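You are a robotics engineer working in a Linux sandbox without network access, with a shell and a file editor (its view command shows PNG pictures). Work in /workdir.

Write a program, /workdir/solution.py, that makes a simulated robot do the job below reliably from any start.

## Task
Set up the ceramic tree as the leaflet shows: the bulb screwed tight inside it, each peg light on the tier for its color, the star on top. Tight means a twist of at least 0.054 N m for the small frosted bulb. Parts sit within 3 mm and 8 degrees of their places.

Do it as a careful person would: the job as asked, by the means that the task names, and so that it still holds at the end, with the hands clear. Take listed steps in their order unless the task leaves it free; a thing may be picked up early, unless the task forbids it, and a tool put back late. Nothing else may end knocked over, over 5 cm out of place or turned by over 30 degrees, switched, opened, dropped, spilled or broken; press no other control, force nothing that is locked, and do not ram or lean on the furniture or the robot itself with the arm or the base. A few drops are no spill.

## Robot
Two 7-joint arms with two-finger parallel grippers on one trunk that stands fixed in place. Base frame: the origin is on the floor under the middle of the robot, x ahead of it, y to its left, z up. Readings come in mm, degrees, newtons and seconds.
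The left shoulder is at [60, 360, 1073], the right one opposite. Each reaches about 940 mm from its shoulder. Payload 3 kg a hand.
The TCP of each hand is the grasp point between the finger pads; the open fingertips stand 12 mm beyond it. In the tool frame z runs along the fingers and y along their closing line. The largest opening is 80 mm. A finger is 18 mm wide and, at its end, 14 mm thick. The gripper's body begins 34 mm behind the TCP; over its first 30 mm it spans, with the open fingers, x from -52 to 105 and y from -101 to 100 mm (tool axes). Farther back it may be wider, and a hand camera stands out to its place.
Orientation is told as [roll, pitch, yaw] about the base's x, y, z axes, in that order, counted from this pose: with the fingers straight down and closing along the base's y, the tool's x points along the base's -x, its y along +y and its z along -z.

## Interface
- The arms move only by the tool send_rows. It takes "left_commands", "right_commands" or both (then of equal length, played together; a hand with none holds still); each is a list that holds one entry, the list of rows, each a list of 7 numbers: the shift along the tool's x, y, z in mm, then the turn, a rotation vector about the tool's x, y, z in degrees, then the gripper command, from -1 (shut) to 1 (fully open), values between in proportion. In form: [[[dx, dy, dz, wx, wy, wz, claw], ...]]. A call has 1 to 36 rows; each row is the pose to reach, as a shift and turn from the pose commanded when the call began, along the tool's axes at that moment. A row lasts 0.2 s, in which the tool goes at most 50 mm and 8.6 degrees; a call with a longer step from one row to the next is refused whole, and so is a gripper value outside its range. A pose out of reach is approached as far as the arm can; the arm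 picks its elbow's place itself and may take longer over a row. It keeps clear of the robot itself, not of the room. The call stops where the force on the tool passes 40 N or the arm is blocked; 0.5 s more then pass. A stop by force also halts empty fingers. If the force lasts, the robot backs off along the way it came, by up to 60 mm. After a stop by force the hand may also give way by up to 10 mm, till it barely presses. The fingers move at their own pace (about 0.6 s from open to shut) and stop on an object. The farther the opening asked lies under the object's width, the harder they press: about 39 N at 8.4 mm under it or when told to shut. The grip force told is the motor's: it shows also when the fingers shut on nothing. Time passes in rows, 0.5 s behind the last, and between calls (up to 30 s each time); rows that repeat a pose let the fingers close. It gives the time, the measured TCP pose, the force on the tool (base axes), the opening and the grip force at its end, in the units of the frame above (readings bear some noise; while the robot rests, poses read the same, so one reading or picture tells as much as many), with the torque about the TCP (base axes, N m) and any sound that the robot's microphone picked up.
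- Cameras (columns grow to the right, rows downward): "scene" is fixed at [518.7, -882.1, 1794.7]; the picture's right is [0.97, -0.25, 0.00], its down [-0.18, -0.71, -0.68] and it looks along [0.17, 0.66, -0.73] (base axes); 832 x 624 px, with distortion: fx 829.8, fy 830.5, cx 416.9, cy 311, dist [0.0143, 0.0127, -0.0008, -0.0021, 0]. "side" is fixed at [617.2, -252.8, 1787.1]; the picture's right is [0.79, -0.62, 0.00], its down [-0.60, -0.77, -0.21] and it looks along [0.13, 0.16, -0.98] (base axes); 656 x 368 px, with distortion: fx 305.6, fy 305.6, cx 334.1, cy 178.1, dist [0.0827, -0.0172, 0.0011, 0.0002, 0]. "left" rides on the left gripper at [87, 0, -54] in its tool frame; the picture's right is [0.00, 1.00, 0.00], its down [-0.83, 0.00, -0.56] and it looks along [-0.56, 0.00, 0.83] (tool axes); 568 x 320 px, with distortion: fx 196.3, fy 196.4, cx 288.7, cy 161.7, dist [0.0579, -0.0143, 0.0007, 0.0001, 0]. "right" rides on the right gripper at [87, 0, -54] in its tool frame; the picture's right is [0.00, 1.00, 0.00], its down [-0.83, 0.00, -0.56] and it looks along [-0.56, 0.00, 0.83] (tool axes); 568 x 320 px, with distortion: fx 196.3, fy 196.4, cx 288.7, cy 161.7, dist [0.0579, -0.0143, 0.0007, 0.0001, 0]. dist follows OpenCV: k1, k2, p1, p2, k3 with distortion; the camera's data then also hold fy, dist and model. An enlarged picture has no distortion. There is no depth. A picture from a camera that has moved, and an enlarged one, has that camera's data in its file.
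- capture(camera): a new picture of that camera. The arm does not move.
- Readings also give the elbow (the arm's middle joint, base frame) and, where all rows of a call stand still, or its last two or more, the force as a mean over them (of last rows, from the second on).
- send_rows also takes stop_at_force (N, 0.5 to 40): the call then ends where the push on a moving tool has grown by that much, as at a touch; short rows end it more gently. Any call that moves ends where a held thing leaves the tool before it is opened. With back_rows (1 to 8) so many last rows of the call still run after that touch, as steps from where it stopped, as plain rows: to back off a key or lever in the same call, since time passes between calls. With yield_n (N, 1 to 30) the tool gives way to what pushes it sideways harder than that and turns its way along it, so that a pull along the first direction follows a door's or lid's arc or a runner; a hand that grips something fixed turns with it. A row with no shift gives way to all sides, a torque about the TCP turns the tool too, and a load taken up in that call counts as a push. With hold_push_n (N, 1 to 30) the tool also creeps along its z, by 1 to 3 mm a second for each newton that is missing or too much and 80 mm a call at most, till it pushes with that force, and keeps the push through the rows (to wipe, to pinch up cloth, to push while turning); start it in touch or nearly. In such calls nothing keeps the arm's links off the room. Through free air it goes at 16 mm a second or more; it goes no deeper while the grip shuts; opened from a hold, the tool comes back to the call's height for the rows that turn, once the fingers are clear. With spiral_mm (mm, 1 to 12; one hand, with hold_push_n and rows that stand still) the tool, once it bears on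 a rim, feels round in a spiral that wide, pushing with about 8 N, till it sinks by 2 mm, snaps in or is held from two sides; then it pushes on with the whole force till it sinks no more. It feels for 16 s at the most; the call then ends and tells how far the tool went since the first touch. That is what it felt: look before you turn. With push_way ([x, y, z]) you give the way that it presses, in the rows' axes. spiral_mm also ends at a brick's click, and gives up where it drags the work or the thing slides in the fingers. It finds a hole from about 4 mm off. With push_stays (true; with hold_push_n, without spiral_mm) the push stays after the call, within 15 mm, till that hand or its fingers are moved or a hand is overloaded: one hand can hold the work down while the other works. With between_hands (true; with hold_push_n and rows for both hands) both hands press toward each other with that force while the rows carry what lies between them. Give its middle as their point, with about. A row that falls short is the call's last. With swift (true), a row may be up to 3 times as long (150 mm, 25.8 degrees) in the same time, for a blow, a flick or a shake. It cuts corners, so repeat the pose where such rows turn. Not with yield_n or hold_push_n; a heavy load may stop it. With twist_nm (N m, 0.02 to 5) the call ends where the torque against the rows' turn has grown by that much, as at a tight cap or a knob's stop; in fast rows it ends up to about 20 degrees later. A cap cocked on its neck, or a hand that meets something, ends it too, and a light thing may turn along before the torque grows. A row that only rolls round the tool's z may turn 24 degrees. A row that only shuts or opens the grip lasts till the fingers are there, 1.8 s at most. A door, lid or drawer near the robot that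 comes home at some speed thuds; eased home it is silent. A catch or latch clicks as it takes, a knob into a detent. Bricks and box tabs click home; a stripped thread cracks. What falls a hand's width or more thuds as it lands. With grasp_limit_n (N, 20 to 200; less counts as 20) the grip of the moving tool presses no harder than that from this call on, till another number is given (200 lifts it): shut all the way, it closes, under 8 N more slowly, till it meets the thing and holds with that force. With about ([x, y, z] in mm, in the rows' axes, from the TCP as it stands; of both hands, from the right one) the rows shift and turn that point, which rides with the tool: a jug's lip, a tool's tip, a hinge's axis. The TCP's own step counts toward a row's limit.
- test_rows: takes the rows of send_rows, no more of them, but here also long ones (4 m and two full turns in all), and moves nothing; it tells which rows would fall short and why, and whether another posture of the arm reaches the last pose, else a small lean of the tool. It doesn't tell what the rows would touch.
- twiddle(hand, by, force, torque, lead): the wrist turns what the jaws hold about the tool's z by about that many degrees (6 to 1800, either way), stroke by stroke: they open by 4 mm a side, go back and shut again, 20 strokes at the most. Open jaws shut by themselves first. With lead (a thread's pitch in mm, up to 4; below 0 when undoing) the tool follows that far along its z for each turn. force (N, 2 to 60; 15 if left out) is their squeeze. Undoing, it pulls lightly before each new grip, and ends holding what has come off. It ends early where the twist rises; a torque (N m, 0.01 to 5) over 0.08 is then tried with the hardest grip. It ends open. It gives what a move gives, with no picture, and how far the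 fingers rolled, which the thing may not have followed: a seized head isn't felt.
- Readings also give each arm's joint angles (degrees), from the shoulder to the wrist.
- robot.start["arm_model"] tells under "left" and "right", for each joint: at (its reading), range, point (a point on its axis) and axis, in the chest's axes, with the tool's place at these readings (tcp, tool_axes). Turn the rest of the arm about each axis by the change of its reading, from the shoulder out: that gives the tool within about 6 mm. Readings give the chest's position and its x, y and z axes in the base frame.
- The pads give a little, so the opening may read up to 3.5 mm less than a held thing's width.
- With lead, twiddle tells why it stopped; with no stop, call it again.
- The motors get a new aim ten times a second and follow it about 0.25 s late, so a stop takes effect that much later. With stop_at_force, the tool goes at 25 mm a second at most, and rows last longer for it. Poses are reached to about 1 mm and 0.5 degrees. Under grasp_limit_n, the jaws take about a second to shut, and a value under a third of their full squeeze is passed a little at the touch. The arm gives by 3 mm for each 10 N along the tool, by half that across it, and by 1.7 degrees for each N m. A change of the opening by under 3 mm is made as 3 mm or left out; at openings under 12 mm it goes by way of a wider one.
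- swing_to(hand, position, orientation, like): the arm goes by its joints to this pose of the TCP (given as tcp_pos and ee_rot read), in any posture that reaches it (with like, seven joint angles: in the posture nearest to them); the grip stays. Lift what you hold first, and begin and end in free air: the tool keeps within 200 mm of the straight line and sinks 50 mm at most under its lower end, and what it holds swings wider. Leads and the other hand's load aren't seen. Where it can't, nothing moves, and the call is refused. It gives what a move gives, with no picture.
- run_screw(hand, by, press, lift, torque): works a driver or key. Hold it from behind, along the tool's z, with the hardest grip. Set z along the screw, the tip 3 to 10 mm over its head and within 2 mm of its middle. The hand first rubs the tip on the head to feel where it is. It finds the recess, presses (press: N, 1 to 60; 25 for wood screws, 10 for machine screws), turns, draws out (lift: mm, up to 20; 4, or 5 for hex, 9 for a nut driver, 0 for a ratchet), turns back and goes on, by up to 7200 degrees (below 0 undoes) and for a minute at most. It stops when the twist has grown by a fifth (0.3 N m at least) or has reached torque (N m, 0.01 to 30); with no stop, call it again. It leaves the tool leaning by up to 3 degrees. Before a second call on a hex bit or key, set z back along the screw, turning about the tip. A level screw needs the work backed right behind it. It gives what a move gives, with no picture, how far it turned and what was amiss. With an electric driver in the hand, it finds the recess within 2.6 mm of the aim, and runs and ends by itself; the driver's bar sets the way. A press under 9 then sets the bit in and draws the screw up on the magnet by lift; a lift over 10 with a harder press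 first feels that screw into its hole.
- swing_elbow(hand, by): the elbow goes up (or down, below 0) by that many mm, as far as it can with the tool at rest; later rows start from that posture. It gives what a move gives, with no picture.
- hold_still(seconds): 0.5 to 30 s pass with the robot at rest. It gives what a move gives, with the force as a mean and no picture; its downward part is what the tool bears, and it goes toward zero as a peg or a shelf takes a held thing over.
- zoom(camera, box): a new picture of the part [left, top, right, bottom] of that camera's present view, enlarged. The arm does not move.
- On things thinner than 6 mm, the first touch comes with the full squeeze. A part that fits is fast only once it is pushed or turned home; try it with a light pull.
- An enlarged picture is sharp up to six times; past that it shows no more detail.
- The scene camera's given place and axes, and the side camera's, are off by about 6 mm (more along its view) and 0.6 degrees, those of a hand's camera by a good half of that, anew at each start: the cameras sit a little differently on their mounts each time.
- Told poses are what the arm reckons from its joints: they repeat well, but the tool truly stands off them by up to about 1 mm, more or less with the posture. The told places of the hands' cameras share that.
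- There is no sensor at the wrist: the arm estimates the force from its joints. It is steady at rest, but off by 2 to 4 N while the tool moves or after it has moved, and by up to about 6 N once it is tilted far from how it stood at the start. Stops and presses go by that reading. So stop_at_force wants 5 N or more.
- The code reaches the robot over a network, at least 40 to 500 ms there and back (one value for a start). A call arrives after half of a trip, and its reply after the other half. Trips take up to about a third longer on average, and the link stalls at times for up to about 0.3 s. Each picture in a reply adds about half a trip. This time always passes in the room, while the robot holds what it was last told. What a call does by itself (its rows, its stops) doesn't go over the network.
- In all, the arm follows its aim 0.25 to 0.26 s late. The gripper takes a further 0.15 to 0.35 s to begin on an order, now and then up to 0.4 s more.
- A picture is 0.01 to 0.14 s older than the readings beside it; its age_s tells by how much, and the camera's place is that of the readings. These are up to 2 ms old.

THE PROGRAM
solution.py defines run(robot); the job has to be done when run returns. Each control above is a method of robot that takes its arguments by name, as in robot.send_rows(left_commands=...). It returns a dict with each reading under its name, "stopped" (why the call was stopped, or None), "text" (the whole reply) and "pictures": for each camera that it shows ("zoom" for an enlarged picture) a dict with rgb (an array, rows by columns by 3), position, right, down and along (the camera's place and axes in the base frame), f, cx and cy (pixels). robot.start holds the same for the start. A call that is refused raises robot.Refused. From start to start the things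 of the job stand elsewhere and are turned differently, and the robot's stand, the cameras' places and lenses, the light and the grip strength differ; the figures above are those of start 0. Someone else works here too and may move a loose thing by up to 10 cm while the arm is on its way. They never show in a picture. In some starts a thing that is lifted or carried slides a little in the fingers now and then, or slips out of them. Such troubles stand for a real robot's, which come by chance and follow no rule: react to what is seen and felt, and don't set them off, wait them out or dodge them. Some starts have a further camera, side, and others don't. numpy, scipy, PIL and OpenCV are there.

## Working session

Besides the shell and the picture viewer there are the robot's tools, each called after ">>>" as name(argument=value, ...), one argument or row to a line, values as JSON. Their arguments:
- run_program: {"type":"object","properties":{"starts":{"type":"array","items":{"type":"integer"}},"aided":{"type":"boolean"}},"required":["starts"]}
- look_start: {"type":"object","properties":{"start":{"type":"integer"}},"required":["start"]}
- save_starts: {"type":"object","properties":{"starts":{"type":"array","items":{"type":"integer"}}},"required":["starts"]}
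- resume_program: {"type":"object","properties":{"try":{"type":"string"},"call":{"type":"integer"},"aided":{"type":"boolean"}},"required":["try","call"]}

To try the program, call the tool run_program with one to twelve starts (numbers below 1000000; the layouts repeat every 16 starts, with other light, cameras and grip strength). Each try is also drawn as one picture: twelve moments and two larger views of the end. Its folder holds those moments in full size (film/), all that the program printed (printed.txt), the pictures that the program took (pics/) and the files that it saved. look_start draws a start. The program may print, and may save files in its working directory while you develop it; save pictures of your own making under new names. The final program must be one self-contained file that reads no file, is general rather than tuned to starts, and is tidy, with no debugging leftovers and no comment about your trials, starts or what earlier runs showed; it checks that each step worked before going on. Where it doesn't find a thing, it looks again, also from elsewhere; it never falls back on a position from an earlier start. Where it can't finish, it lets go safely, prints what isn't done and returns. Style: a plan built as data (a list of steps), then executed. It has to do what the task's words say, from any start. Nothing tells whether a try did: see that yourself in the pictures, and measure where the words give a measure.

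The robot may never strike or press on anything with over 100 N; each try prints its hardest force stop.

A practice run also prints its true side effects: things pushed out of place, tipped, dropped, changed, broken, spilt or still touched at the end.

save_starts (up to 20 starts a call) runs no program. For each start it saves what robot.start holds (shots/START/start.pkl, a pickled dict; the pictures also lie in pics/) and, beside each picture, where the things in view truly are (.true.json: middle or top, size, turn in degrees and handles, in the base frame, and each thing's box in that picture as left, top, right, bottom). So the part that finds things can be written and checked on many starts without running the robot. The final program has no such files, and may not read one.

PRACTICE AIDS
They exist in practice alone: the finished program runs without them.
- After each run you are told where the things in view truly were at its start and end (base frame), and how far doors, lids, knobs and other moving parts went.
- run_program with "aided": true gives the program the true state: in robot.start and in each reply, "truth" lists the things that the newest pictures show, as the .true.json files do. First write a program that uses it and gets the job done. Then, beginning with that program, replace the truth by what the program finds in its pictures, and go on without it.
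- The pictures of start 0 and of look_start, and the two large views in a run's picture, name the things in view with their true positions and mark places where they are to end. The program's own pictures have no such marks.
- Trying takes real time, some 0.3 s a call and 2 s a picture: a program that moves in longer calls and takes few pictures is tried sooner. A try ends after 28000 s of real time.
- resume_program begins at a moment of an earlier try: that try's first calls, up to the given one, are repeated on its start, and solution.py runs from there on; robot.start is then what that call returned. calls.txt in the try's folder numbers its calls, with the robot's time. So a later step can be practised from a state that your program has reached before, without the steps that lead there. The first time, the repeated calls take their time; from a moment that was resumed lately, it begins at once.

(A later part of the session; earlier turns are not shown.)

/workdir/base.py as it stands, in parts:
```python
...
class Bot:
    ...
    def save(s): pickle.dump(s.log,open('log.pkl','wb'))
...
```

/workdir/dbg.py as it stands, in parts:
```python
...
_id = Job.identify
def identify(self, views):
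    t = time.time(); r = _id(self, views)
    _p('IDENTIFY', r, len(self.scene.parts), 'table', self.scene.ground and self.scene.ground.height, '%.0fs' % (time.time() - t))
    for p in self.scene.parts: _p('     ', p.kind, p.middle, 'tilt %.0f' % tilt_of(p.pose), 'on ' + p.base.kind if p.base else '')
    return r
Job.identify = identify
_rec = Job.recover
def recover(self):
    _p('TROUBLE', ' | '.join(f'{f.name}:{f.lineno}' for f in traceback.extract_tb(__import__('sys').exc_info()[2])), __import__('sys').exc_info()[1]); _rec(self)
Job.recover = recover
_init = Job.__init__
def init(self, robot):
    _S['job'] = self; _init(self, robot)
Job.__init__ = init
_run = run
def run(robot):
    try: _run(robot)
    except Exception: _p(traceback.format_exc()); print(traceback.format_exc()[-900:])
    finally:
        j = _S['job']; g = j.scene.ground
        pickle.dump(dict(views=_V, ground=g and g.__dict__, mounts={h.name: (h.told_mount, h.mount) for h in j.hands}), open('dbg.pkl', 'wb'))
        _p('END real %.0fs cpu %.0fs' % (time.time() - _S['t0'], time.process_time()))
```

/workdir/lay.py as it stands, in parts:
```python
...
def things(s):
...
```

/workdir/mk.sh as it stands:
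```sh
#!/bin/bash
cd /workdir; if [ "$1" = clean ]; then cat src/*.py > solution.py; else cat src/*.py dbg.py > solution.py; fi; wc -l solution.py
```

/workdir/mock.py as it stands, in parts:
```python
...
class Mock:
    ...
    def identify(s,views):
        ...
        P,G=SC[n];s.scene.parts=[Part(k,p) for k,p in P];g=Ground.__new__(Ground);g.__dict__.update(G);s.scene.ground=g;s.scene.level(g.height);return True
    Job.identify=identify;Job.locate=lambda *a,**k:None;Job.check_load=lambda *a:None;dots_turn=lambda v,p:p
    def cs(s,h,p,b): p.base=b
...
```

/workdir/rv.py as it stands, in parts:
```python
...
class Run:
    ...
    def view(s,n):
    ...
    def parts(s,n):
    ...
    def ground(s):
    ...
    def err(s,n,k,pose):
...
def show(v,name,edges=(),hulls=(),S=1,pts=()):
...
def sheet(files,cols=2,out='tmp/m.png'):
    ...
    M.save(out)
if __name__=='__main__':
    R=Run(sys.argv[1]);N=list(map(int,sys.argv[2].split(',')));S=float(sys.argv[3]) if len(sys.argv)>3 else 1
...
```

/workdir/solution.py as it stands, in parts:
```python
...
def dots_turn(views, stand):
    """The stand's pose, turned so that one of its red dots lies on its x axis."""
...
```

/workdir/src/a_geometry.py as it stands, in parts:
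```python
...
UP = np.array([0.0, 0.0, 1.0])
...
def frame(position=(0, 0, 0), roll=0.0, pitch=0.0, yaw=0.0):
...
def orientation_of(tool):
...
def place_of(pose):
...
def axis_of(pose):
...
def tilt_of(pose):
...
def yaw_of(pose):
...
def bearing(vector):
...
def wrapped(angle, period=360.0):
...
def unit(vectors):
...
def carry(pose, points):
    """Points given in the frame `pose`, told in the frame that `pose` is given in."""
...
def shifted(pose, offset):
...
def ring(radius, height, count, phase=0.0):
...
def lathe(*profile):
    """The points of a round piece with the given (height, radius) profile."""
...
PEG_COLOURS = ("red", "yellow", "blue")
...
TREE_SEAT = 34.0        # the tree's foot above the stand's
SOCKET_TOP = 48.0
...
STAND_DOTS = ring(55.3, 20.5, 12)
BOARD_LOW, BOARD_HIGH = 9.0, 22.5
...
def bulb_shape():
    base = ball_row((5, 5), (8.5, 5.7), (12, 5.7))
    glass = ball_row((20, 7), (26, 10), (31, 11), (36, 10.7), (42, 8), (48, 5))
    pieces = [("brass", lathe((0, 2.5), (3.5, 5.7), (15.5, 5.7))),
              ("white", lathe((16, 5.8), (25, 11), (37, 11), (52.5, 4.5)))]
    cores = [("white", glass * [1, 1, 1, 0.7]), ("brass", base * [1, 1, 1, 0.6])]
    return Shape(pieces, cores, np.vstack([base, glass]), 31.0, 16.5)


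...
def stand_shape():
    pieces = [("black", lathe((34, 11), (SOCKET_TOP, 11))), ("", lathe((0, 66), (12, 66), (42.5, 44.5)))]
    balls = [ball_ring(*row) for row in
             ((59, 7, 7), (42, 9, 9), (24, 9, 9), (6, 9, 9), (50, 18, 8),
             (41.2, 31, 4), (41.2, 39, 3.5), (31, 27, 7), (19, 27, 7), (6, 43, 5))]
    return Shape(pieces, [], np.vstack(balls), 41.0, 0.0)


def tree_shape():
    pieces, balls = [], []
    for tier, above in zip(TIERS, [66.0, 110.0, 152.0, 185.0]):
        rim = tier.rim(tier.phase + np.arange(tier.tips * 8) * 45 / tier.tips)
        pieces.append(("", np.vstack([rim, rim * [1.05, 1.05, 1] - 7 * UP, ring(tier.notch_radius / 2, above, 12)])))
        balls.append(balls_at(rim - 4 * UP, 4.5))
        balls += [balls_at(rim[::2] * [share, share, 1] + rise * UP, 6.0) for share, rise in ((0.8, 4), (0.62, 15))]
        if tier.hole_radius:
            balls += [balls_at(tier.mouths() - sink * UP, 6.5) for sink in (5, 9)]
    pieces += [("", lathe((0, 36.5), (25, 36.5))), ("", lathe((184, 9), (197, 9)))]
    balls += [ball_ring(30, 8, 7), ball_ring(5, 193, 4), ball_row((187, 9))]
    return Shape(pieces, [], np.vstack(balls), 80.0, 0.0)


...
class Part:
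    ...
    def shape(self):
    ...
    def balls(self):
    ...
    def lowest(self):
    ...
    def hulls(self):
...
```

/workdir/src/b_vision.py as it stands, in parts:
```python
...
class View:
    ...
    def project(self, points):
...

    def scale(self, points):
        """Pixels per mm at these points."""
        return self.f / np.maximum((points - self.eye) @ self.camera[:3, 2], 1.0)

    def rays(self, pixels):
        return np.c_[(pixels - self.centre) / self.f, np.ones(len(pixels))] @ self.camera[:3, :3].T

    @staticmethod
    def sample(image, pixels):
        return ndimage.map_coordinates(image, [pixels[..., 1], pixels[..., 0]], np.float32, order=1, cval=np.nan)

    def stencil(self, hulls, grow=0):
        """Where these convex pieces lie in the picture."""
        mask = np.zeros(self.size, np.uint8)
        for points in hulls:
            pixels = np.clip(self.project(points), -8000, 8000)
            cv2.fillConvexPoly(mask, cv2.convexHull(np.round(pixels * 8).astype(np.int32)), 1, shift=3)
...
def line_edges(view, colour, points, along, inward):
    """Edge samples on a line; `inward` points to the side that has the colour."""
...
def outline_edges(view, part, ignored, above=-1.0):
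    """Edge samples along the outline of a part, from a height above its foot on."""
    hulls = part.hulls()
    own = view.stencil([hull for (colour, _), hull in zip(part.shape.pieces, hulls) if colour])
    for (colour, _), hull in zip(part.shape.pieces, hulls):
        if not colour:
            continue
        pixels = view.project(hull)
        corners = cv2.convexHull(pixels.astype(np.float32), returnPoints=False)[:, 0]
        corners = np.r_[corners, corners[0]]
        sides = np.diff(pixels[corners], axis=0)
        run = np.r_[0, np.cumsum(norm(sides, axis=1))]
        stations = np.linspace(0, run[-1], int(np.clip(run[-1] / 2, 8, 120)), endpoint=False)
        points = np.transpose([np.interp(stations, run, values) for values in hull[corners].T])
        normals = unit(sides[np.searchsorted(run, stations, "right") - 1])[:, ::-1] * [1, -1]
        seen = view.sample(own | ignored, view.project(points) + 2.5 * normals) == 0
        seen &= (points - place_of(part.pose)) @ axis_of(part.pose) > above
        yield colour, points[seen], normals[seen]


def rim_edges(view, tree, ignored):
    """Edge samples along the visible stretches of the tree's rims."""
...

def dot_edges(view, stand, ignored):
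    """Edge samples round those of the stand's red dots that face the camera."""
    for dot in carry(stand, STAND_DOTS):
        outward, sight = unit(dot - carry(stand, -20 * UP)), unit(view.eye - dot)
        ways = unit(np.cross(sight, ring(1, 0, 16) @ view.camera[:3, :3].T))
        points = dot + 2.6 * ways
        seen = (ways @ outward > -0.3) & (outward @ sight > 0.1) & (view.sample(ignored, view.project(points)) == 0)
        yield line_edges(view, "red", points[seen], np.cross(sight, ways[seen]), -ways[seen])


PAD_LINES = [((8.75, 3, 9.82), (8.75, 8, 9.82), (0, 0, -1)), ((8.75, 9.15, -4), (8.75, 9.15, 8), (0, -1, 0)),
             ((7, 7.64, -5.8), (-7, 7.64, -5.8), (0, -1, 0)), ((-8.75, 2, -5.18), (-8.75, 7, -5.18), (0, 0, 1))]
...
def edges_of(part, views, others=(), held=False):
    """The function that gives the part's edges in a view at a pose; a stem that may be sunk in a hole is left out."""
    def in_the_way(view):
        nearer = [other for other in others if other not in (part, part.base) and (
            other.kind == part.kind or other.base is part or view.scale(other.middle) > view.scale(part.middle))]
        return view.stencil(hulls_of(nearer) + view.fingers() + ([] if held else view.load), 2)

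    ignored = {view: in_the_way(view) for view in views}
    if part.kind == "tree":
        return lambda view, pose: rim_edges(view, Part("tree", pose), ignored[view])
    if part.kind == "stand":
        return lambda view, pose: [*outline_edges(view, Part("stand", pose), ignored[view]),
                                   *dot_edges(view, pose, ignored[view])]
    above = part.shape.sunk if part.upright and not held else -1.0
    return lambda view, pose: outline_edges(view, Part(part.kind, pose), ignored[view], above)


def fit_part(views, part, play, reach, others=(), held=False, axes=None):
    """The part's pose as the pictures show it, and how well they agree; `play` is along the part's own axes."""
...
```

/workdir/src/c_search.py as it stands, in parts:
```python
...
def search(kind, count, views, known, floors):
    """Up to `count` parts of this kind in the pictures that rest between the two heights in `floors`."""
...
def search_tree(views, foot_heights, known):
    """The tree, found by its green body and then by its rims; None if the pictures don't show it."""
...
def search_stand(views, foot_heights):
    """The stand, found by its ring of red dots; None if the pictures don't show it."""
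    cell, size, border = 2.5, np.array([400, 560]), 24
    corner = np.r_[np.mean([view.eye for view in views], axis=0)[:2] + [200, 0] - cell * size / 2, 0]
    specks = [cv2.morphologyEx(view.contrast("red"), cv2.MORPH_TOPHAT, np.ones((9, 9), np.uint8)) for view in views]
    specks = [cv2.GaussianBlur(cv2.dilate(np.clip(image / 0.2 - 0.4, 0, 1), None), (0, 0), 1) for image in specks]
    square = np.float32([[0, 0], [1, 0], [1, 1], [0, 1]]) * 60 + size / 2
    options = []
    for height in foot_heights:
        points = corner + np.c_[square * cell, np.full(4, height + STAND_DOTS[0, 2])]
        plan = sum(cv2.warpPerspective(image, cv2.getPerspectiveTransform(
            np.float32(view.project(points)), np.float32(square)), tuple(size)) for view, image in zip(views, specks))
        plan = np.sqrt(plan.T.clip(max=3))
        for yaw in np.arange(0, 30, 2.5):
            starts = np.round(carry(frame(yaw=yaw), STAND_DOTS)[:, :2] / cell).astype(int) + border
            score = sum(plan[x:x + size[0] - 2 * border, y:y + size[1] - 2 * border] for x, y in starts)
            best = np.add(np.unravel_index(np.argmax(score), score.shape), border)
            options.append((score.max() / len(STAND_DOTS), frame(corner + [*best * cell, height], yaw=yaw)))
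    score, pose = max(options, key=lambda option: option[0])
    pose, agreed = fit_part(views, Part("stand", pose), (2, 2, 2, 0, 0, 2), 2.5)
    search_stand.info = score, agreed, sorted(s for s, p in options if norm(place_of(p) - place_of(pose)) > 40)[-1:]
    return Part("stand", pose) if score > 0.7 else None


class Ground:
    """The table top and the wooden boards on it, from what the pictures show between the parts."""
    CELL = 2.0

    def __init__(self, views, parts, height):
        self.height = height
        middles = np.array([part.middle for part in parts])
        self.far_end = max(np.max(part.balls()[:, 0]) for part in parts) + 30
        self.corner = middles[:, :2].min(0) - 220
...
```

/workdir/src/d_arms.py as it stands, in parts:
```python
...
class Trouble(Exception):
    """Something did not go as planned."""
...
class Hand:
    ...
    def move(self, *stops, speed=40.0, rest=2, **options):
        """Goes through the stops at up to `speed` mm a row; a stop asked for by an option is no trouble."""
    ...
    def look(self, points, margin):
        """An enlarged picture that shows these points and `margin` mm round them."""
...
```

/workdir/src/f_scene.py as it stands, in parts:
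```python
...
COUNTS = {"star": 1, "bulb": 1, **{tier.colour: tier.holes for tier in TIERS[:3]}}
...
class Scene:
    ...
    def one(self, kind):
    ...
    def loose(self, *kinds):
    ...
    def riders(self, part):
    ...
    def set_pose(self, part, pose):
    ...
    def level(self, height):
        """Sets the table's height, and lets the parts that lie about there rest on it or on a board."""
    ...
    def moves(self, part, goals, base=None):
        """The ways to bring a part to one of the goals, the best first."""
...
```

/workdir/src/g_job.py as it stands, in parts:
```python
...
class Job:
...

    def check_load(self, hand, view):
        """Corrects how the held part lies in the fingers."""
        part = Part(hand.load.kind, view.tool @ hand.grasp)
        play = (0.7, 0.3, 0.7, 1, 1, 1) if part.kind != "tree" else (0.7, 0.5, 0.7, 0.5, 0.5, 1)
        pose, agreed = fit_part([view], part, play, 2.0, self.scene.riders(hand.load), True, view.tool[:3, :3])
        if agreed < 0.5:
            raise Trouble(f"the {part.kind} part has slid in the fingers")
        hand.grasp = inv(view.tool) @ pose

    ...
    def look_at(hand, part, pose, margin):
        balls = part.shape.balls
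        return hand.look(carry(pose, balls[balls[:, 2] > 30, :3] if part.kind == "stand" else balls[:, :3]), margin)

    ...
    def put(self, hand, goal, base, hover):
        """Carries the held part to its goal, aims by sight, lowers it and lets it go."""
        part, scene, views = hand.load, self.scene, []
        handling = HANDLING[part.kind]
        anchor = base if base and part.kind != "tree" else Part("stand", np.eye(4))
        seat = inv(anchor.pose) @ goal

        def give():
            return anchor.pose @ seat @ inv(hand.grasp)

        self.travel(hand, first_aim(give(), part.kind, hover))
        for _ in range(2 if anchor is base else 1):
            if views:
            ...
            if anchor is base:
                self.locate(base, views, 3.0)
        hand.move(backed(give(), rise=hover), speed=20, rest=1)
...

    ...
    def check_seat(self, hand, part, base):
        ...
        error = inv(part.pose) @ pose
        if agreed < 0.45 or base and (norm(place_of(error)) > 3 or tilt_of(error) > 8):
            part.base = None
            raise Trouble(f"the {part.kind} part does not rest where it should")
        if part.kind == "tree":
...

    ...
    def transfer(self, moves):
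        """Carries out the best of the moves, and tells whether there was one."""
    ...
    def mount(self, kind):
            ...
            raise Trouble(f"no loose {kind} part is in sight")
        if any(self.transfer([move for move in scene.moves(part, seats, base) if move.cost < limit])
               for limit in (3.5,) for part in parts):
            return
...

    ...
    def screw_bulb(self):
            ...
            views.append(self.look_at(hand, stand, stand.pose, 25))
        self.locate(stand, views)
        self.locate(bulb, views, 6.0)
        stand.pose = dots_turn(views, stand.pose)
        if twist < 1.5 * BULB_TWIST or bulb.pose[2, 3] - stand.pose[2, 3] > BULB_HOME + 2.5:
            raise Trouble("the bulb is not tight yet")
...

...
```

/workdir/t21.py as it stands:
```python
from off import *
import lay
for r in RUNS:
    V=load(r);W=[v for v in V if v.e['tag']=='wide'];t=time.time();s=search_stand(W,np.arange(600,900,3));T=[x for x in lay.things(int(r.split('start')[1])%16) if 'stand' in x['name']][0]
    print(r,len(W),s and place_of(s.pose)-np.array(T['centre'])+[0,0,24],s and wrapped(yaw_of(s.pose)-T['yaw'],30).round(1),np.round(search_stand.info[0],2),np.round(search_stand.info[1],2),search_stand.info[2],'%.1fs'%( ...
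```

```bash
cd /workdir && cat > t23.py <<'EOF'
exec(open('rv.py').read().split("if __name__")[0])
R=Run('014');F=[]
for ns in([58],[58,60],[70],[82],[82,84],[84]):
    V=[R.view(n) for n in ns];P=R.parts(ns[-1]);st=P[0];st.pose=frame(place_of(st.pose),yaw=6 if ns[0]<65 else 16)
    pose,q=fit_part(V,st,(1.5,1.5,1.5,0,0,2),3,P);print(ns,q,R.err(ns[-1],'stand',st.pose),R.err(ns[-1],'stand',pose),yaw_of(pose))
    if len(ns)==1 and ns[0]>80: F.append(show(V[0],f'a{ns[0]}',list(edges_of(st,V,P)(V[0],pose))))
for n in(82,84):
    v=R.view(n);b=Part('bulb',v.tool@R.e[82]['grasp']);pose,q=fit_part([v],b,(.7,.3,.7,1,1,1),2,(),True,v.tool[:3,:3]);print(n,q,R.err(n,'bulb',b.pose),R.err(n,'bulb',pose),tilt_of(pose),place_of(pose))
    F.append(show(v,f'b{n}',list(edges_of(b,[v],(),True)(v,pose))))
v=R.view(89);b=Part('bulb',frame((640,20,792)));pose,q=fit_part([v],b,(1,1,3,3,3,2),3);print(q,R.err(89,'bulb',pose),tilt_of(pose))
F.append(show(v,f'b89',list(edges_of(b,[v])(v,pose))))
V=[R.view(75),R.view(77)];P=R.parts(77);b=P[3];pose,q=fit_part(V,b,(2,2,2,6,6,0),3,P);print(q,R.err(77,'bulb',pose),tilt_of(pose))
F.append(show(V[1],f'b77',list(edges_of(b,V)(V[1],pose))))
sheet(F)
EOF
python t23.py
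```

```text
[58] 0.98101264 [ 0.8  0.  -0.2] [ 1.1  1.1 -0.6] 5.7122431284520525
[58, 60] 0.8046201 [ 3.   2.4 -2.5] [ 0.8  0.8 -0.4] 5.8009427463498895
[70] 0.9245716 [-0.  -0.  -0.2] [ 0.5  1.  -0.3] 16.438769380200835
[82] 0.7759674 [-0.  -0.  -0.2] [0.5 0.1 1.4] 16.32569218379947
[82, 84] 0.75236773 [0.5 0.1 1.4] [ 4.   2.1 -0.8] 16.19209639749638
[84] 0.64102566 [0.5 0.1 1.4] [-1.8  2.2 -0.7] 16.020123473930685
82 0.8087454 [ 0.6 -1.5 -4.3] [ 0.4 -0.3 -2.2] 0.7976502185716995 [625.6  12.4 858.3]
84 0.78660727 [-0.1 -1.9 -0.5] [ 0.1 -0.4 -1.6] 0.35010211895059723 [641.1  20.8 799.9]
0.9326923 [-0.  -0.4 -0.6] 4.617693633731189
0.88306546 [ 1.1 -2.6  2. ] 99.65134124079161
```

View /workdir/tmp/m.png

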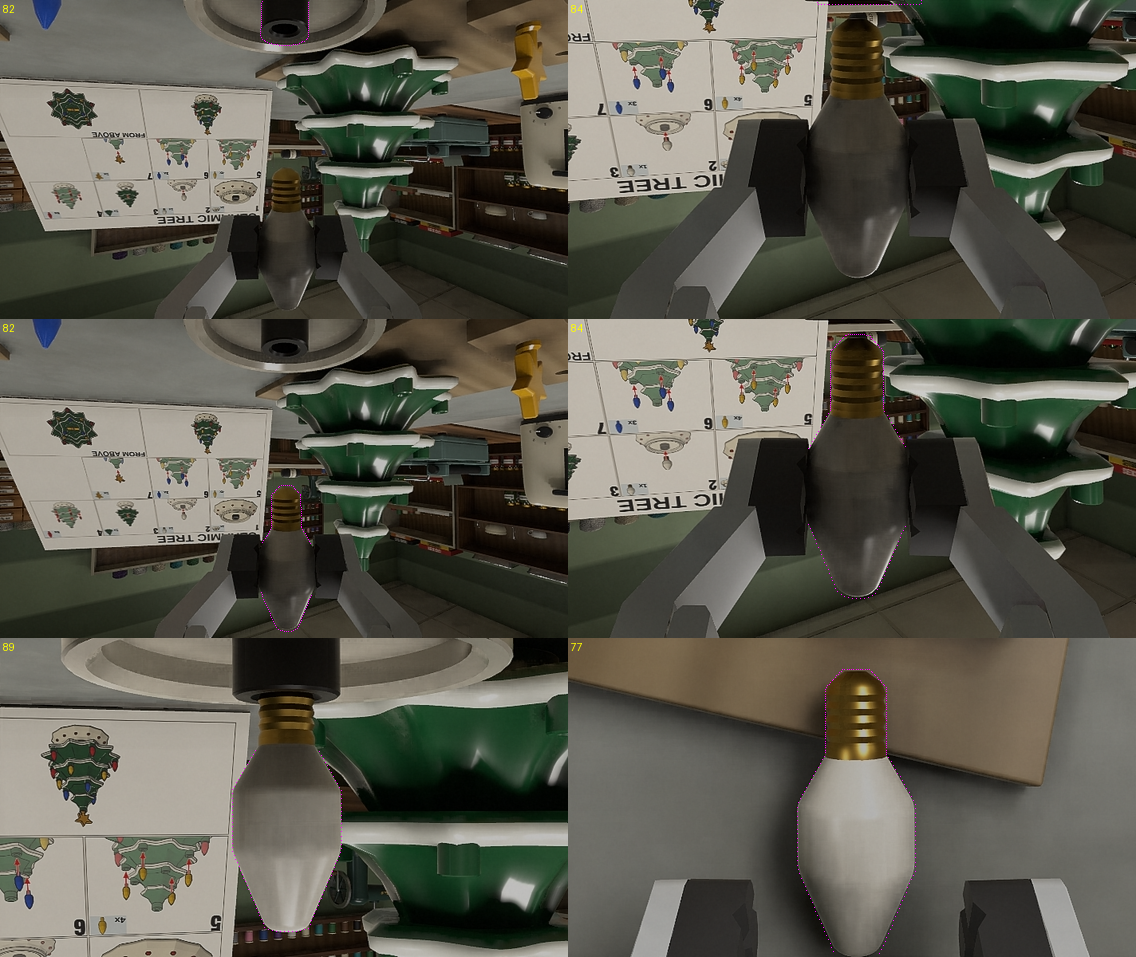

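```bash
cd /workdir && cat > t24.py <<'EOF'
exec(open('rv.py').read().split("if __name__")[0])
R=Run('014')
def ortho(v,pose,name,zr=(-4,58),w=16,S=12):
    o=place_of(pose);a=axis_of(pose);s=unit(np.cross(a,v.eye-o))
    zs=np.arange(zr[1],zr[0],-1/S);xs=np.arange(-w,w,1/S);P=o+zs[:,None,None]*a+xs[None,:,None]*s;px=v.project(P)
    im=np.dstack([np.nan_to_num(v.sample(v.raw[...,k].astype(np.float32),px)) for k in range(3)]);im=Image.fromarray(np.clip(im*1.5,0,255).astype(np.uint8));d=ImageDraw.Draw(im)
    for z in range(0,zr[1],5): y=(zr[1]-z)*S;d.line([0,y,25,y],fill=(0,255,255));d.text((27,y-5),str(z),fill=(0,255,255));d.point([(x,y) for x in range(0,im.width,6)],fill=(0,255,255))
    for x in (-11,-5.7,5.7,11): d.point([((x+w)*S,y) for y in range(0,im.height,6)],fill=(255,0,255))
    im.save(f'tmp/{name}.png');return f'tmp/{name}.png'
print([t for t in R.e[89]['truth'] if 'bulb' in t['name']],[t for t in R.e[77]['truth'] if 'bulb' in t['name']],[t for t in R.e[84]['truth'] if 'bulb' in t['name']])
F=[ortho(R.view(89),frame((640,20,792)),'o1')]
V=[R.view(75),R.view(77)];P=R.parts(77);b=P[3];pose,q=fit_part(V,b,(2,2,2,6,6,0),3,P)
F.append(ortho(V[1],pose,'o2'))
v=R.view(84);b=Part('bulb',v.tool@R.e[82]['grasp']);pose,q=fit_part([v],b,(.7,.3,.7,1,1,1),2,(),True,v.tool[:3,:3]);F.append(ortho(v,pose,'o3'))
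sheet(F,3)
EOF
python t24.py
```

```text
[{'name': 'small frosted bulb', 'centre': [640.0, 20.0, 818.0], 'size': [22.0, 22.0, 53.0], 'yaw': -137.0, 'tilt': 0, 'foot_top_z': [792.0, 845.0]}] [{'name': 'small frosted bulb', 'centre': [612.0, 344.0, 762.0], 'size': [22.0, 22.0, 53.0], 'yaw': 52.0, 'tilt': 100, 'foot_top_z': [745.0, 780.0]}] [{'name': 'small frosted bulb', 'centre': [641.0, 21.0, 828.0], 'size': [22.0, 22.0, 53.0], 'yaw': -138.0, 'tilt': 1, 'foot_top_z': [802.0, 855.0]}]
```

View /workdir/tmp/m.png

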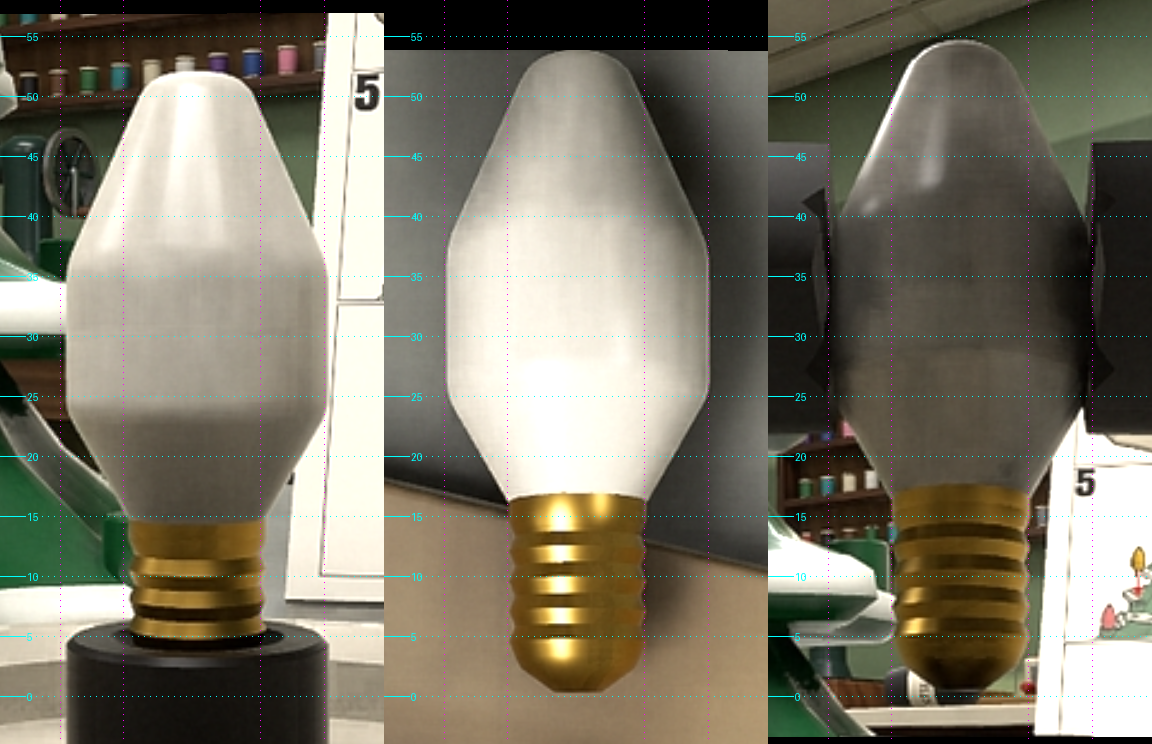

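```bash
cd /workdir && cat > t25.py <<'EOF'
exec(open('t24.py').read().split("print([t")[0])
for h,(a,b) in R.d['mounts'].items(): d=inv(a)@b;print(h,place_of(d),Rotation.from_matrix(d[:3,:3]).as_rotvec(degrees=True).round(2))
F=[]
for n in (82,89,70):
    v=R.view(n);print(n,v.eye,orientation_of(v.tool));s=Part('stand',frame((640,20,750)));h=s.hulls()[0];c=v.project(h);lo=c.min(0)-25;hi=c.max(0)+25;S=420/max(hi-lo)
    im=Image.fromarray(np.clip(v.raw*1.6,0,255).astype(np.uint8)).transform((420,420),Image.EXTENT,(*lo+.5,*(lo+.5+420/S)),Image.BICUBIC);d=ImageDraw.Draw(im)
    for p in v.project(carry(s.pose,np.vstack([ring(11,48,72),ring(11,34,72),ring(6.3,48,36)]))): q=(p-lo)*S;d.ellipse([*(q-1),*(q+1)],fill=(255,0,255))
    print('px/mm',S*v.scale(s.middle));im.save(f'tmp/c{n}.png');F.append(f'tmp/c{n}.png')
sheet(F,3)
EOF
python t25.py; sed -n '/^\[  78/,/^\[  89/p' runs/014_start1/dbg.txt | grep send | cut -c1-170
```

```text
left [-0.9 -1.9 -3.6] [0. 0. 0.]
right [0.5 2.4 5.3] [0.1 0.1 0.2]
82 [537.4 -40.2 851.1] [ -0.7 -53.5  30.8]
px/mm 8.774810909161747
89 [517.4 -54.  820.6] [  0.1 -53.1  30.3]
px/mm 13.047951198582524
70 [556.9 -61.8 865.5] [ -0.4 -23.3  45.3]
px/mm 11.641673894594854
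[  78  142.8]      send_rows l [610.6 348.3 767.2] [  0.2  46.2 101.1] w 33.4 F [ 2.2  2.3 -0.1] Tz -0.07   
[  79  144.9]      send_rows l [610.6 348.2 767.2] [  0.2  46.2 101.1] w 21.3 F [2.3 2.6 0.2] Tz -0.08 {'grasp_limit_n': 20}  
[  80  147.4]      send_rows l [610.3 348.5 814.1] [  0.2  46.2 101.1] w 21.3 F [ 1.5 -0.6 -2. ] Tz -0.23   
[  81  154.4]      send_rows l [620.5  10.4 890. ] [ -0.5 -53.6  30.6] w 21.3 F [-0.2 -2.1  0.2] Tz 0.0   
[  83  156.8]      send_rows l [635.7  18.1 835.1] [  0.8 -53.6  29.2] w 20.9 F [ 0.2 -1.8  0.9] Tz 0.15   
[  85  158.1]      send_rows l [638.2  19.1 836.1] [  0.2 -53.2  30.1] w 20.9 F [-0.2 -2.2  0.4] Tz 0.13   
[  86  160.4]      send_rows l [637.7  18.  827.8] [  0.3 -53.1  30.1] w 20.9 F [-4.3 -3.   7. ] Tz 0.22   
[  87  162.7]      send_rows l [638.1  17.5 827.7] [  0.3 -53.2  30.1] w 33.8 F [-1.5 -2.   0.7] Tz 0.07   
[  88  164.8]      send_rows l [600.8  -3.  858.8] [  0.3 -53.2  30.1] w 33.8 F [ 0.8 -1.2 -1.6] Tz 0.08   
```

View /workdir/tmp/m.png

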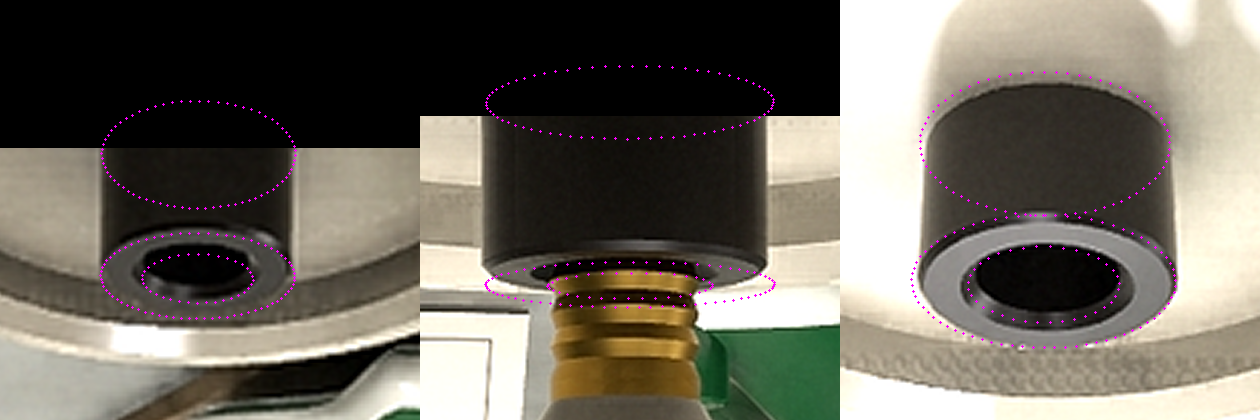

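```bash
cd /workdir && cat > ed.py <<'EOF'
def sub(f,a,b):
    f='src/'+[x for x in __import__('os').listdir('src') if x.startswith(f)][0]
    s=open(f).read();assert s.count(a)==1,(f,s.count(a),a);open(f,'w').write(s.replace(a,b))
def cut(f,a,b,new):
    f='src/'+[x for x in __import__('os').listdir('src') if x.startswith(f)][0]
    s=open(f).read();assert s.count(a)==1,(f,s.count(a),a);i=s.index(a);j=s.index(b,i+1) if b else len(s);open(f,'w').write(s[:i]+new+s[j:])
EOF
python - <<'EOF'
from ed import *
cut('b','def dot_edges','PAD_LINES = [','''def stand_edges(view, stand, ignored):
    """Edge samples round the near wall of the socket and round those of the red dots that face the camera."""
    def shown(colour, points, along, inward, wanted=True):
        seen = wanted & (view.sample(ignored, view.project(points)) == 0)
        return line_edges(view, colour, *(np.broadcast_to(values, points.shape)[seen] for values in (points, along, inward)))

    up = axis_of(stand)
    facing = stand @ frame(yaw=bearing(carry(inv(stand), view.eye)))
    ways = ring(1, 0, 60, -60)[:21] @ facing[:3, :3].T
    for height, inward in ((34.4, up), (SOCKET_TOP - 0.6, -up)):
        yield shown("black", carry(stand, height * UP) + 11 * ways, np.cross(up, ways), inward)
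    for side in (-1, 1):
        points = carry(facing, np.linspace((1, 11 * side, 35), (1, 11 * side, SOCKET_TOP - 1.5), 15))
        yield shown("black", points, up, -side * facing[:3, 1])
    for dot in carry(stand, STAND_DOTS):
        outward, sight = unit(dot - carry(stand, -20 * UP)), unit(view.eye - dot)
        ways = unit(np.cross(sight, ring(1, 0, 16) @ view.camera[:3, :3].T))
        yield shown("red", dot + 2.6 * ways, np.cross(sight, ways), -ways, (ways @ outward > -0.3) & (outward @ sight > 0.1))


''')
sub('b','''    if part.kind == "tree":
        return lambda view, pose: rim_edges(view, Part("tree", pose), ignored[view])
    if part.kind == "stand":
        return lambda view, pose: [*outline_edges(view, Part("stand", pose), ignored[view]),
                                   *dot_edges(view, pose, ignored[view])]
''','''    if part.kind == "tree":
        return lambda view, pose: rim_edges(view, Part("tree", pose), ignored[view])
    if part.kind == "stand":
        return lambda view, pose: stand_edges(view, pose, ignored[view])
''')
sub('b','''    own = view.stencil([hull for (colour, _), hull in zip(part.shape.pieces, hulls) if colour])
    for (colour, _), hull in zip(part.shape.pieces, hulls):
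        if not colour:
            continue
''','''    own = view.stencil(hulls)
    for (colour, _), hull in zip(part.shape.pieces, hulls):
''')
sub('a','("brass", lathe((0, 2.5), (3.5, 5.7), (15.5, 5.7)))','("brass", lathe((1, 2.5), (4.3, 5.6), (15.7, 5.6)))')
sub('a','(52.5, 4.5)','(52, 4.7), (53, 3.2)')
sub('a','''pieces = [("black", lathe((34, 11), (SOCKET_TOP, 11))), ("", lathe((0, 66), (12, 66), (42.5, 44.5)))]''','''pieces = [("black", lathe((34, 11), (SOCKET_TOP, 11))), ("white", lathe((0, 66), (12, 66), (42.5, 44.5)))]''')
sub('a','pieces.append(("", np.vstack','pieces.append(("green", np.vstack')
sub('a','pieces += [("", lathe((0, 36.5), (25, 36.5))), ("", lathe((184, 9), (197, 9)))]','pieces += [("green", lathe((0, 36.5), (25, 36.5))), ("green", lathe((184, 9), (197, 9)))]')
cut('c','    pose, agreed = fit_part(views, Part("stand", pose), (2','class Ground','''    return Part("stand", fit_part(views, Part("stand", pose), (3, 3, 4, 0, 0, 2), 2.5)[0]) if score > 1 else None


''')
EOF
python t23.py; sed -i 's/,np.round(search_stand.info\[0\],2),np.round(search_stand.info\[1\],2),search_stand.info\[2\]//' t21.py; python t21.py
```

```text
[58] 0.75454545 [ 0.8  0.  -0.2] [ 1.2  1.1 -0.7] 5.847923816981366
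[58, 60] 0.725412 [ 3.   2.4 -2.5] [ 1.2  1.  -0.5] 6.169293821712623
[70] 0.7779123 [-0.  -0.  -0.2] [ 0.5  1.  -0.3] 16.536224023029277
[82] 0.92156863 [-0.  -0.  -0.2] [ 1.2  0.5 -0.4] 16.020448893733935
[82, 84] 0.8194444 [0.5 0.1 1.4] [ 0.8  0.3 -0.1] 15.982273872621064
[84] 0.6666667 [0.5 0.1 1.4] [-0.3  0.7 -0.1] 16.0010160522776
82 0.8667059 [ 0.6 -1.5 -4.3] [-0.3 -0.7 -2.8] 0.9530984311930536 [625.1  12.1 857.7]
84 0.80328304 [-0.1 -1.9 -0.5] [-0.8 -1.  -2.1] 0.5726395292987266 [640.2  20.3 799.4]
0.93006533 [ 0.5 -0.  -0.8] 1.4461741879964911
0.8722115 [ 1.1 -2.7  2.8] 101.98674102122959
013_start0 6 [ 1.7   1.39 -3.26] -0.1 1.5s
013_start1 6 [0.91 0.22 1.72] 0.0 1.6s
013_start2 6 [ 1.27 -0.44 -0.05] 0.1 1.5s
013_start4 6 [-0.87 -0.96  0.29] 0.2 1.5s
013_start8 6 [ 1.19 -0.36 -2.39] -0.3 1.5s
013_start9 6 [ 2.65  0.05 -2.38] 0.6 1.4s
013_start10 6 [ 1.29 -0.33 -2.13] -0.6 1.5s
013_start14 6 [ 1.13 -1.33  0.77] -0.3 1.5s
013_start15 6 [ 0.21 -0.39  1.09] -0.2 1.5s
013_start21 6 [-1.43  0.86  1.16] -0.5 1.5s
013_start27 6 [-0.26 -0.28  1.23] 0.0 1.4s
013_start29 6 [-0.38  1.3   0.07] 0.2 1.4s
```

```bash
cd /workdir && python - <<'EOF'
from ed import *
cut('g','    def identify(self, views):','    def check_load','''    def identify(self, views):
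        """Brings the scene up to date with the overviews, and tells whether they show all parts."""
        scene = self.scene
        stand = search_stand(views, np.arange(600, 900, 3) if scene.ground is None else scene.ground.height + np.arange(-3, 13, 3))
        if stand is None and scene.ground is None:
            return False
        table = stand.pose[2, 3] if scene.ground is None else scene.ground.height
        tree = search_tree(views, table + np.array([0, BOARD_LOW, TREE_SEAT]), [stand] if stand else [])
        if tree is None:
            return False
        self.renew(stand, tree, table)
        for floors in ((-6, 28), (28, 230)):
            for kind, count in COUNTS.items():
                missing = count - sum(part.kind == kind for part in scene.parts)
                scene.parts += search(kind, missing, views, scene.parts, table + np.array(floors))
        if scene.ground is None:
            lows = [part.lowest() for part in scene.parts if abs(part.lowest() - table) < 7]
            scene.ground = Ground(views, scene.parts, (table + np.median(lows)) / 2)
        scene.level(scene.ground.height)
        for part in scene.loose(*COUNTS):
            scene.note_if_seated(part)
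        return len(scene.parts) == 2 + sum(COUNTS.values())

    def renew(self, stand, tree, table):
        """Takes over newly found poses of the stand and the tree, with all that is set into them, and forgets the rest."""
        scene = self.scene
        scene.parts = [part for part in scene.parts if part.base or part.kind not in COUNTS] or [stand, tree]
        old_stand, old_tree = scene.one("stand"), scene.one("tree")
        if scene.riders(old_tree) and abs(wrapped(yaw_of(tree.pose) - yaw_of(old_tree.pose))) > 90:
            tree.pose = tree.pose @ frame(yaw=180)
        old_tree.base = old_stand if abs(tree.pose[2, 3] - table - TREE_SEAT) < 4.5 else None
        if old_tree.base:
            scene.set_pose(old_stand, shifted(old_stand.pose, (place_of(tree.pose) - place_of(old_stand.pose)) * [1, 1, 0]))
        elif stand:
            scene.set_pose(old_stand, stand.pose)
        scene.set_pose(old_tree, tree.pose)

    def locate(self, part, views, reach, play=2.0):
        """Corrects a part's pose from close views."""
        lean = 0.3 if part.kind == "tree" else 0 if part.upright else 6
        twist = 0 if part.kind in ("bulb", *PEG_COLOURS) else 2
        before = part.pose
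        fits = []
        for turn in (0, 6, -6, 12, -12) if part.kind == "stand" else (0,):
            part.pose = before @ frame(yaw=turn)
            fits.append(fit_part(views, part, (play, play, play, lean, lean, twist), reach, self.scene.parts))
        part.pose = before
        pose, agreed = max(fits, key=lambda fit: fit[1])
        if agreed < 0.5:
            raise Trouble(f"the {part.kind} part is not where it was")
        self.scene.set_pose(part, pose)

''')
sub('g','''        play = (0.7, 0.3, 0.7, 1, 1, 1) if part.kind != "tree" else (0.7, 0.5, 0.7, 0.5, 0.5, 1)
        pose, agreed = fit_part([view], part, play, 2.0,''','''        play = (1, 0.3, 1, 1, 1.5, 1) if part.kind != "tree" else (0.7, 0.5, 0.7, 0.5, 0.5, 1)
        pose, agreed = fit_part([view], part, play, 3.5,''')
sub('g','''        balls = part.shape.balls
        return hand.look(carry(pose, balls[balls[:, 2] > 30, :3] if part.kind == "stand" else balls[:, :3]), margin)''','''        return hand.look(carry(pose, part.shape.balls[:, :3]), margin)''')
sub('g','self.locate(base, views, 3.0)','self.locate(base, views, 3.0, 1.0)')
sub('g','''        if agreed < 0.45 or base and (norm(place_of(error)) > 3 or tilt_of(error) > 8):
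            part.base = None
''','''        if agreed < 0.45 or base and (norm(place_of(error)) > 4 or tilt_of(error) > 8):
            part.base = base if part.kind == "bulb" else None
''')
sub('g','''        self.locate(stand, views)
        self.locate(bulb, views, 6.0)
        stand.pose = dots_turn(views, stand.pose)
''','''        self.locate(stand, views, 4.0)
        self.locate(bulb, views, 6.0, 3.0)
''')
sub('g','''        if any(self.transfer([move for move in scene.moves(part, seats, base) if move.cost < limit])
               for limit in (3.5,) for part in parts):''','''        if any(self.transfer([move for move in scene.moves(part, seats, base) if move.cost < 3.5]) for part in parts):''')
sub('f','''    @staticmethod
    def pick_costs''','''    def note_if_seated(self, part):
        """Takes a part that was found in a free seat as set into it."""
        base, seats = self.seats(part.kind)
        for seat in seats:
            if part.upright and norm(place_of(seat) - place_of(part.pose)) < 5:
                part.base, part.pose = base, shifted(part.pose, place_of(seat) - place_of(part.pose))
                return

    @staticmethod
    def pick_costs''')
EOF
sed -i 's/;dots_turn=lambda v,p:p//' mock.py; ./mk.sh; python mock.py 1
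```

```text
1876 solution.py
1 OK site [640.  20. 752.] t4 calls 286 rows 2526 Lred~0.1 Rblue~0.5 Rstan~0.2 Lbulb>2.7 Ltree>0.0 Rred>0.4 Lred>0.5 Rred>1.2 Rred>0.7 Rtree>0.2 Rred>0.4 Lyell>0.5 Ryell>1.0 Ryell>1.5 Ltree>0.1 Ryell>1.5 Rblue>0.8 Rtree>0.4 Rblue>1.1 Rblue>1.7 Lstar>0.1
```

>>> run_program(
  starts=[1,8],
  aided=true,
)

```text
start 1: the program ran to its end; ended at 1104 s after 593 calls; force stops 0; side effects: none; picture: runs/015_start1/film.png
truly, at the start (base frame, mm): white tree stand middle [822.0, -43.0, 774.0], turned -84.0 degrees; green ceramic tree middle [735.0, 166.0, 857.0], turned 4.0 degrees; red peg light middle [617.0, -314.0, 769.0], turned -92.0 degrees; red peg light middle [649.0, -37.0, 769.0], turned -86.0 degrees; red peg light middle [571.0, -127.0, 769.0], turned 128.0 degrees; red peg light middle [725.0, -220.0, 780.0], turned 180.0 degrees; red peg light middle [741.0, -367.0, 769.0], turned -122.0 degrees; yellow peg light middle [617.0, -218.0, 769.0], turned -130.0 degrees; yellow peg light middle [775.0, -220.0, 780.0], turned 180.0 degrees; yellow peg light middle [836.0, -315.0, 769.0], turned 54.0 degrees; yellow peg light middle [725.0, -270.0, 780.0], turned 180.0 degrees; blue peg light middle [644.0, -8.0, 769.0], turned 164.0 degrees; blue peg light middle [658.0, -91.0, 769.0], turned 94.0 degrees; blue peg light middle [775.0, -270.0, 780.0], turned 180.0 degrees; gold tree star middle [601.0, 177.0, 791.0], turned -92.0 degrees; small frosted bulb middle [612.0, 344.0, 762.0], turned 52.0 degrees
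truly, at the end (base frame, mm): white tree stand middle [637.0, 20.0, 774.0], turned -77.0 degrees; green ceramic tree middle [638.0, 19.0, 882.0], turned 42.0 degrees; red peg light middle [599.0, -48.0, 830.0], turned -92.0 degrees; red peg light middle [561.0, 36.0, 830.0], turned -36.0 degrees; red peg light middle [690.0, -37.0, 830.0], turned -175.0 degrees; red peg light middle [708.0, 53.0, 830.0], turned -81.0 degrees; red peg light middle [628.0, 98.0, 830.0], turned 65.0 degrees; yellow peg light middle [634.0, -38.0, 876.0], turned 3.0 degrees; yellow peg light middle [640.0, 78.0, 876.0], turned -18.0 degrees; yellow peg light middle [579.0, 23.0, 876.0], turned -8.0 degrees; yellow peg light middle [695.0, 18.0, 876.0], turned -47.0 degrees; blue peg light middle [663.0, -8.0, 920.0], turned 177.0 degrees; blue peg light middle [649.0, 58.0, 920.0], turned -89.0 degrees; blue peg light middle [599.0, 12.0, 920.0], turned -158.0 degrees; gold tree star middle [637.0, 20.0, 999.0], turned -138.0 degrees; small frosted bulb middle [637.0, 20.0, 811.0], turned -141.0 degrees
Trouble: the right arm fell short (None)
Trouble: the right arm fell short (None)
Trouble: the left arm fell short (None)
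Trouble: the star part does not rest where it should

start 8: the program ran to its end; ended at 1389 s after 634 calls; force stops 0; side effects: none; picture: runs/015_start8/film.png
truly, at the start (base frame, mm): white tree stand middle [856.0, -1.0, 774.0], turned 4.0 degrees; green ceramic tree middle [775.0, 211.0, 857.0], turned -96.0 degrees; red peg light middle [614.0, -68.0, 769.0], turned 115.0 degrees; red peg light middle [768.0, -98.0, 769.0], turned 8.0 degrees; red peg light middle [640.0, -153.0, 769.0], turned -114.0 degrees; red peg light middle [730.0, -214.0, 780.0], turned -180.0 degrees; red peg light middle [726.0, -72.0, 769.0], turned 53.0 degrees; yellow peg light middle [580.0, -290.0, 769.0], turned -95.0 degrees; yellow peg light middle [780.0, -213.0, 780.0], turned -180.0 degrees; yellow peg light middle [647.0, -306.0, 769.0], turned -95.0 degrees; yellow peg light middle [730.0, -264.0, 780.0], turned -180.0 degrees; blue peg light middle [552.0, -117.0, 769.0], turned 53.0 degrees; blue peg light middle [651.0, 22.0, 769.0], turned -177.0 degrees; blue peg light middle [780.0, -263.0, 780.0], turned -180.0 degrees; gold tree star middle [622.0, 181.0, 791.0], turned -96.0 degrees; small frosted bulb middle [649.0, 127.0, 770.0], turned 15.0 degrees
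truly, at the end (base frame, mm): white tree stand middle [710.0, -1.0, 774.0], turned 58.0 degrees; green ceramic tree middle [711.0, -2.0, 882.0], turned 28.0 degrees; red peg light middle [747.0, -70.0, 830.0], turned -96.0 degrees; red peg light middle [721.0, 76.0, 830.0], turned 180.0 degrees; red peg light middle [656.0, -57.0, 830.0], turned -54.0 degrees; red peg light middle [640.0, 33.0, 830.0], turned 49.0 degrees; red peg light middle [787.0, 13.0, 830.0], turned -103.0 degrees; yellow peg light middle [766.0, -18.0, 876.0], turned 127.0 degrees; yellow peg light middle [694.0, -56.0, 876.0], turned 163.0 degrees; yellow peg light middle [655.0, 16.0, 876.0], turned 158.0 degrees; yellow peg light middle [727.0, 55.0, 876.0], turned 44.0 degrees; blue peg light middle [731.0, 32.0, 920.0], turned 34.0 degrees; blue peg light middle [672.0, 1.0, 920.0], turned 75.0 degrees; blue peg light middle [729.0, -35.0, 920.0], turned -166.0 degrees; gold tree star middle [710.0, -1.0, 999.0], turned -152.0 degrees; small frosted bulb middle [710.0, -1.0, 811.0], turned -4.0 degrees
Trouble: the bulb part does not rest where it should
Trouble: the right arm fell short (None)
Trouble: the left arm fell short (None)
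Trouble: the red part is not where it was
Trouble: the red part is not where it was
```

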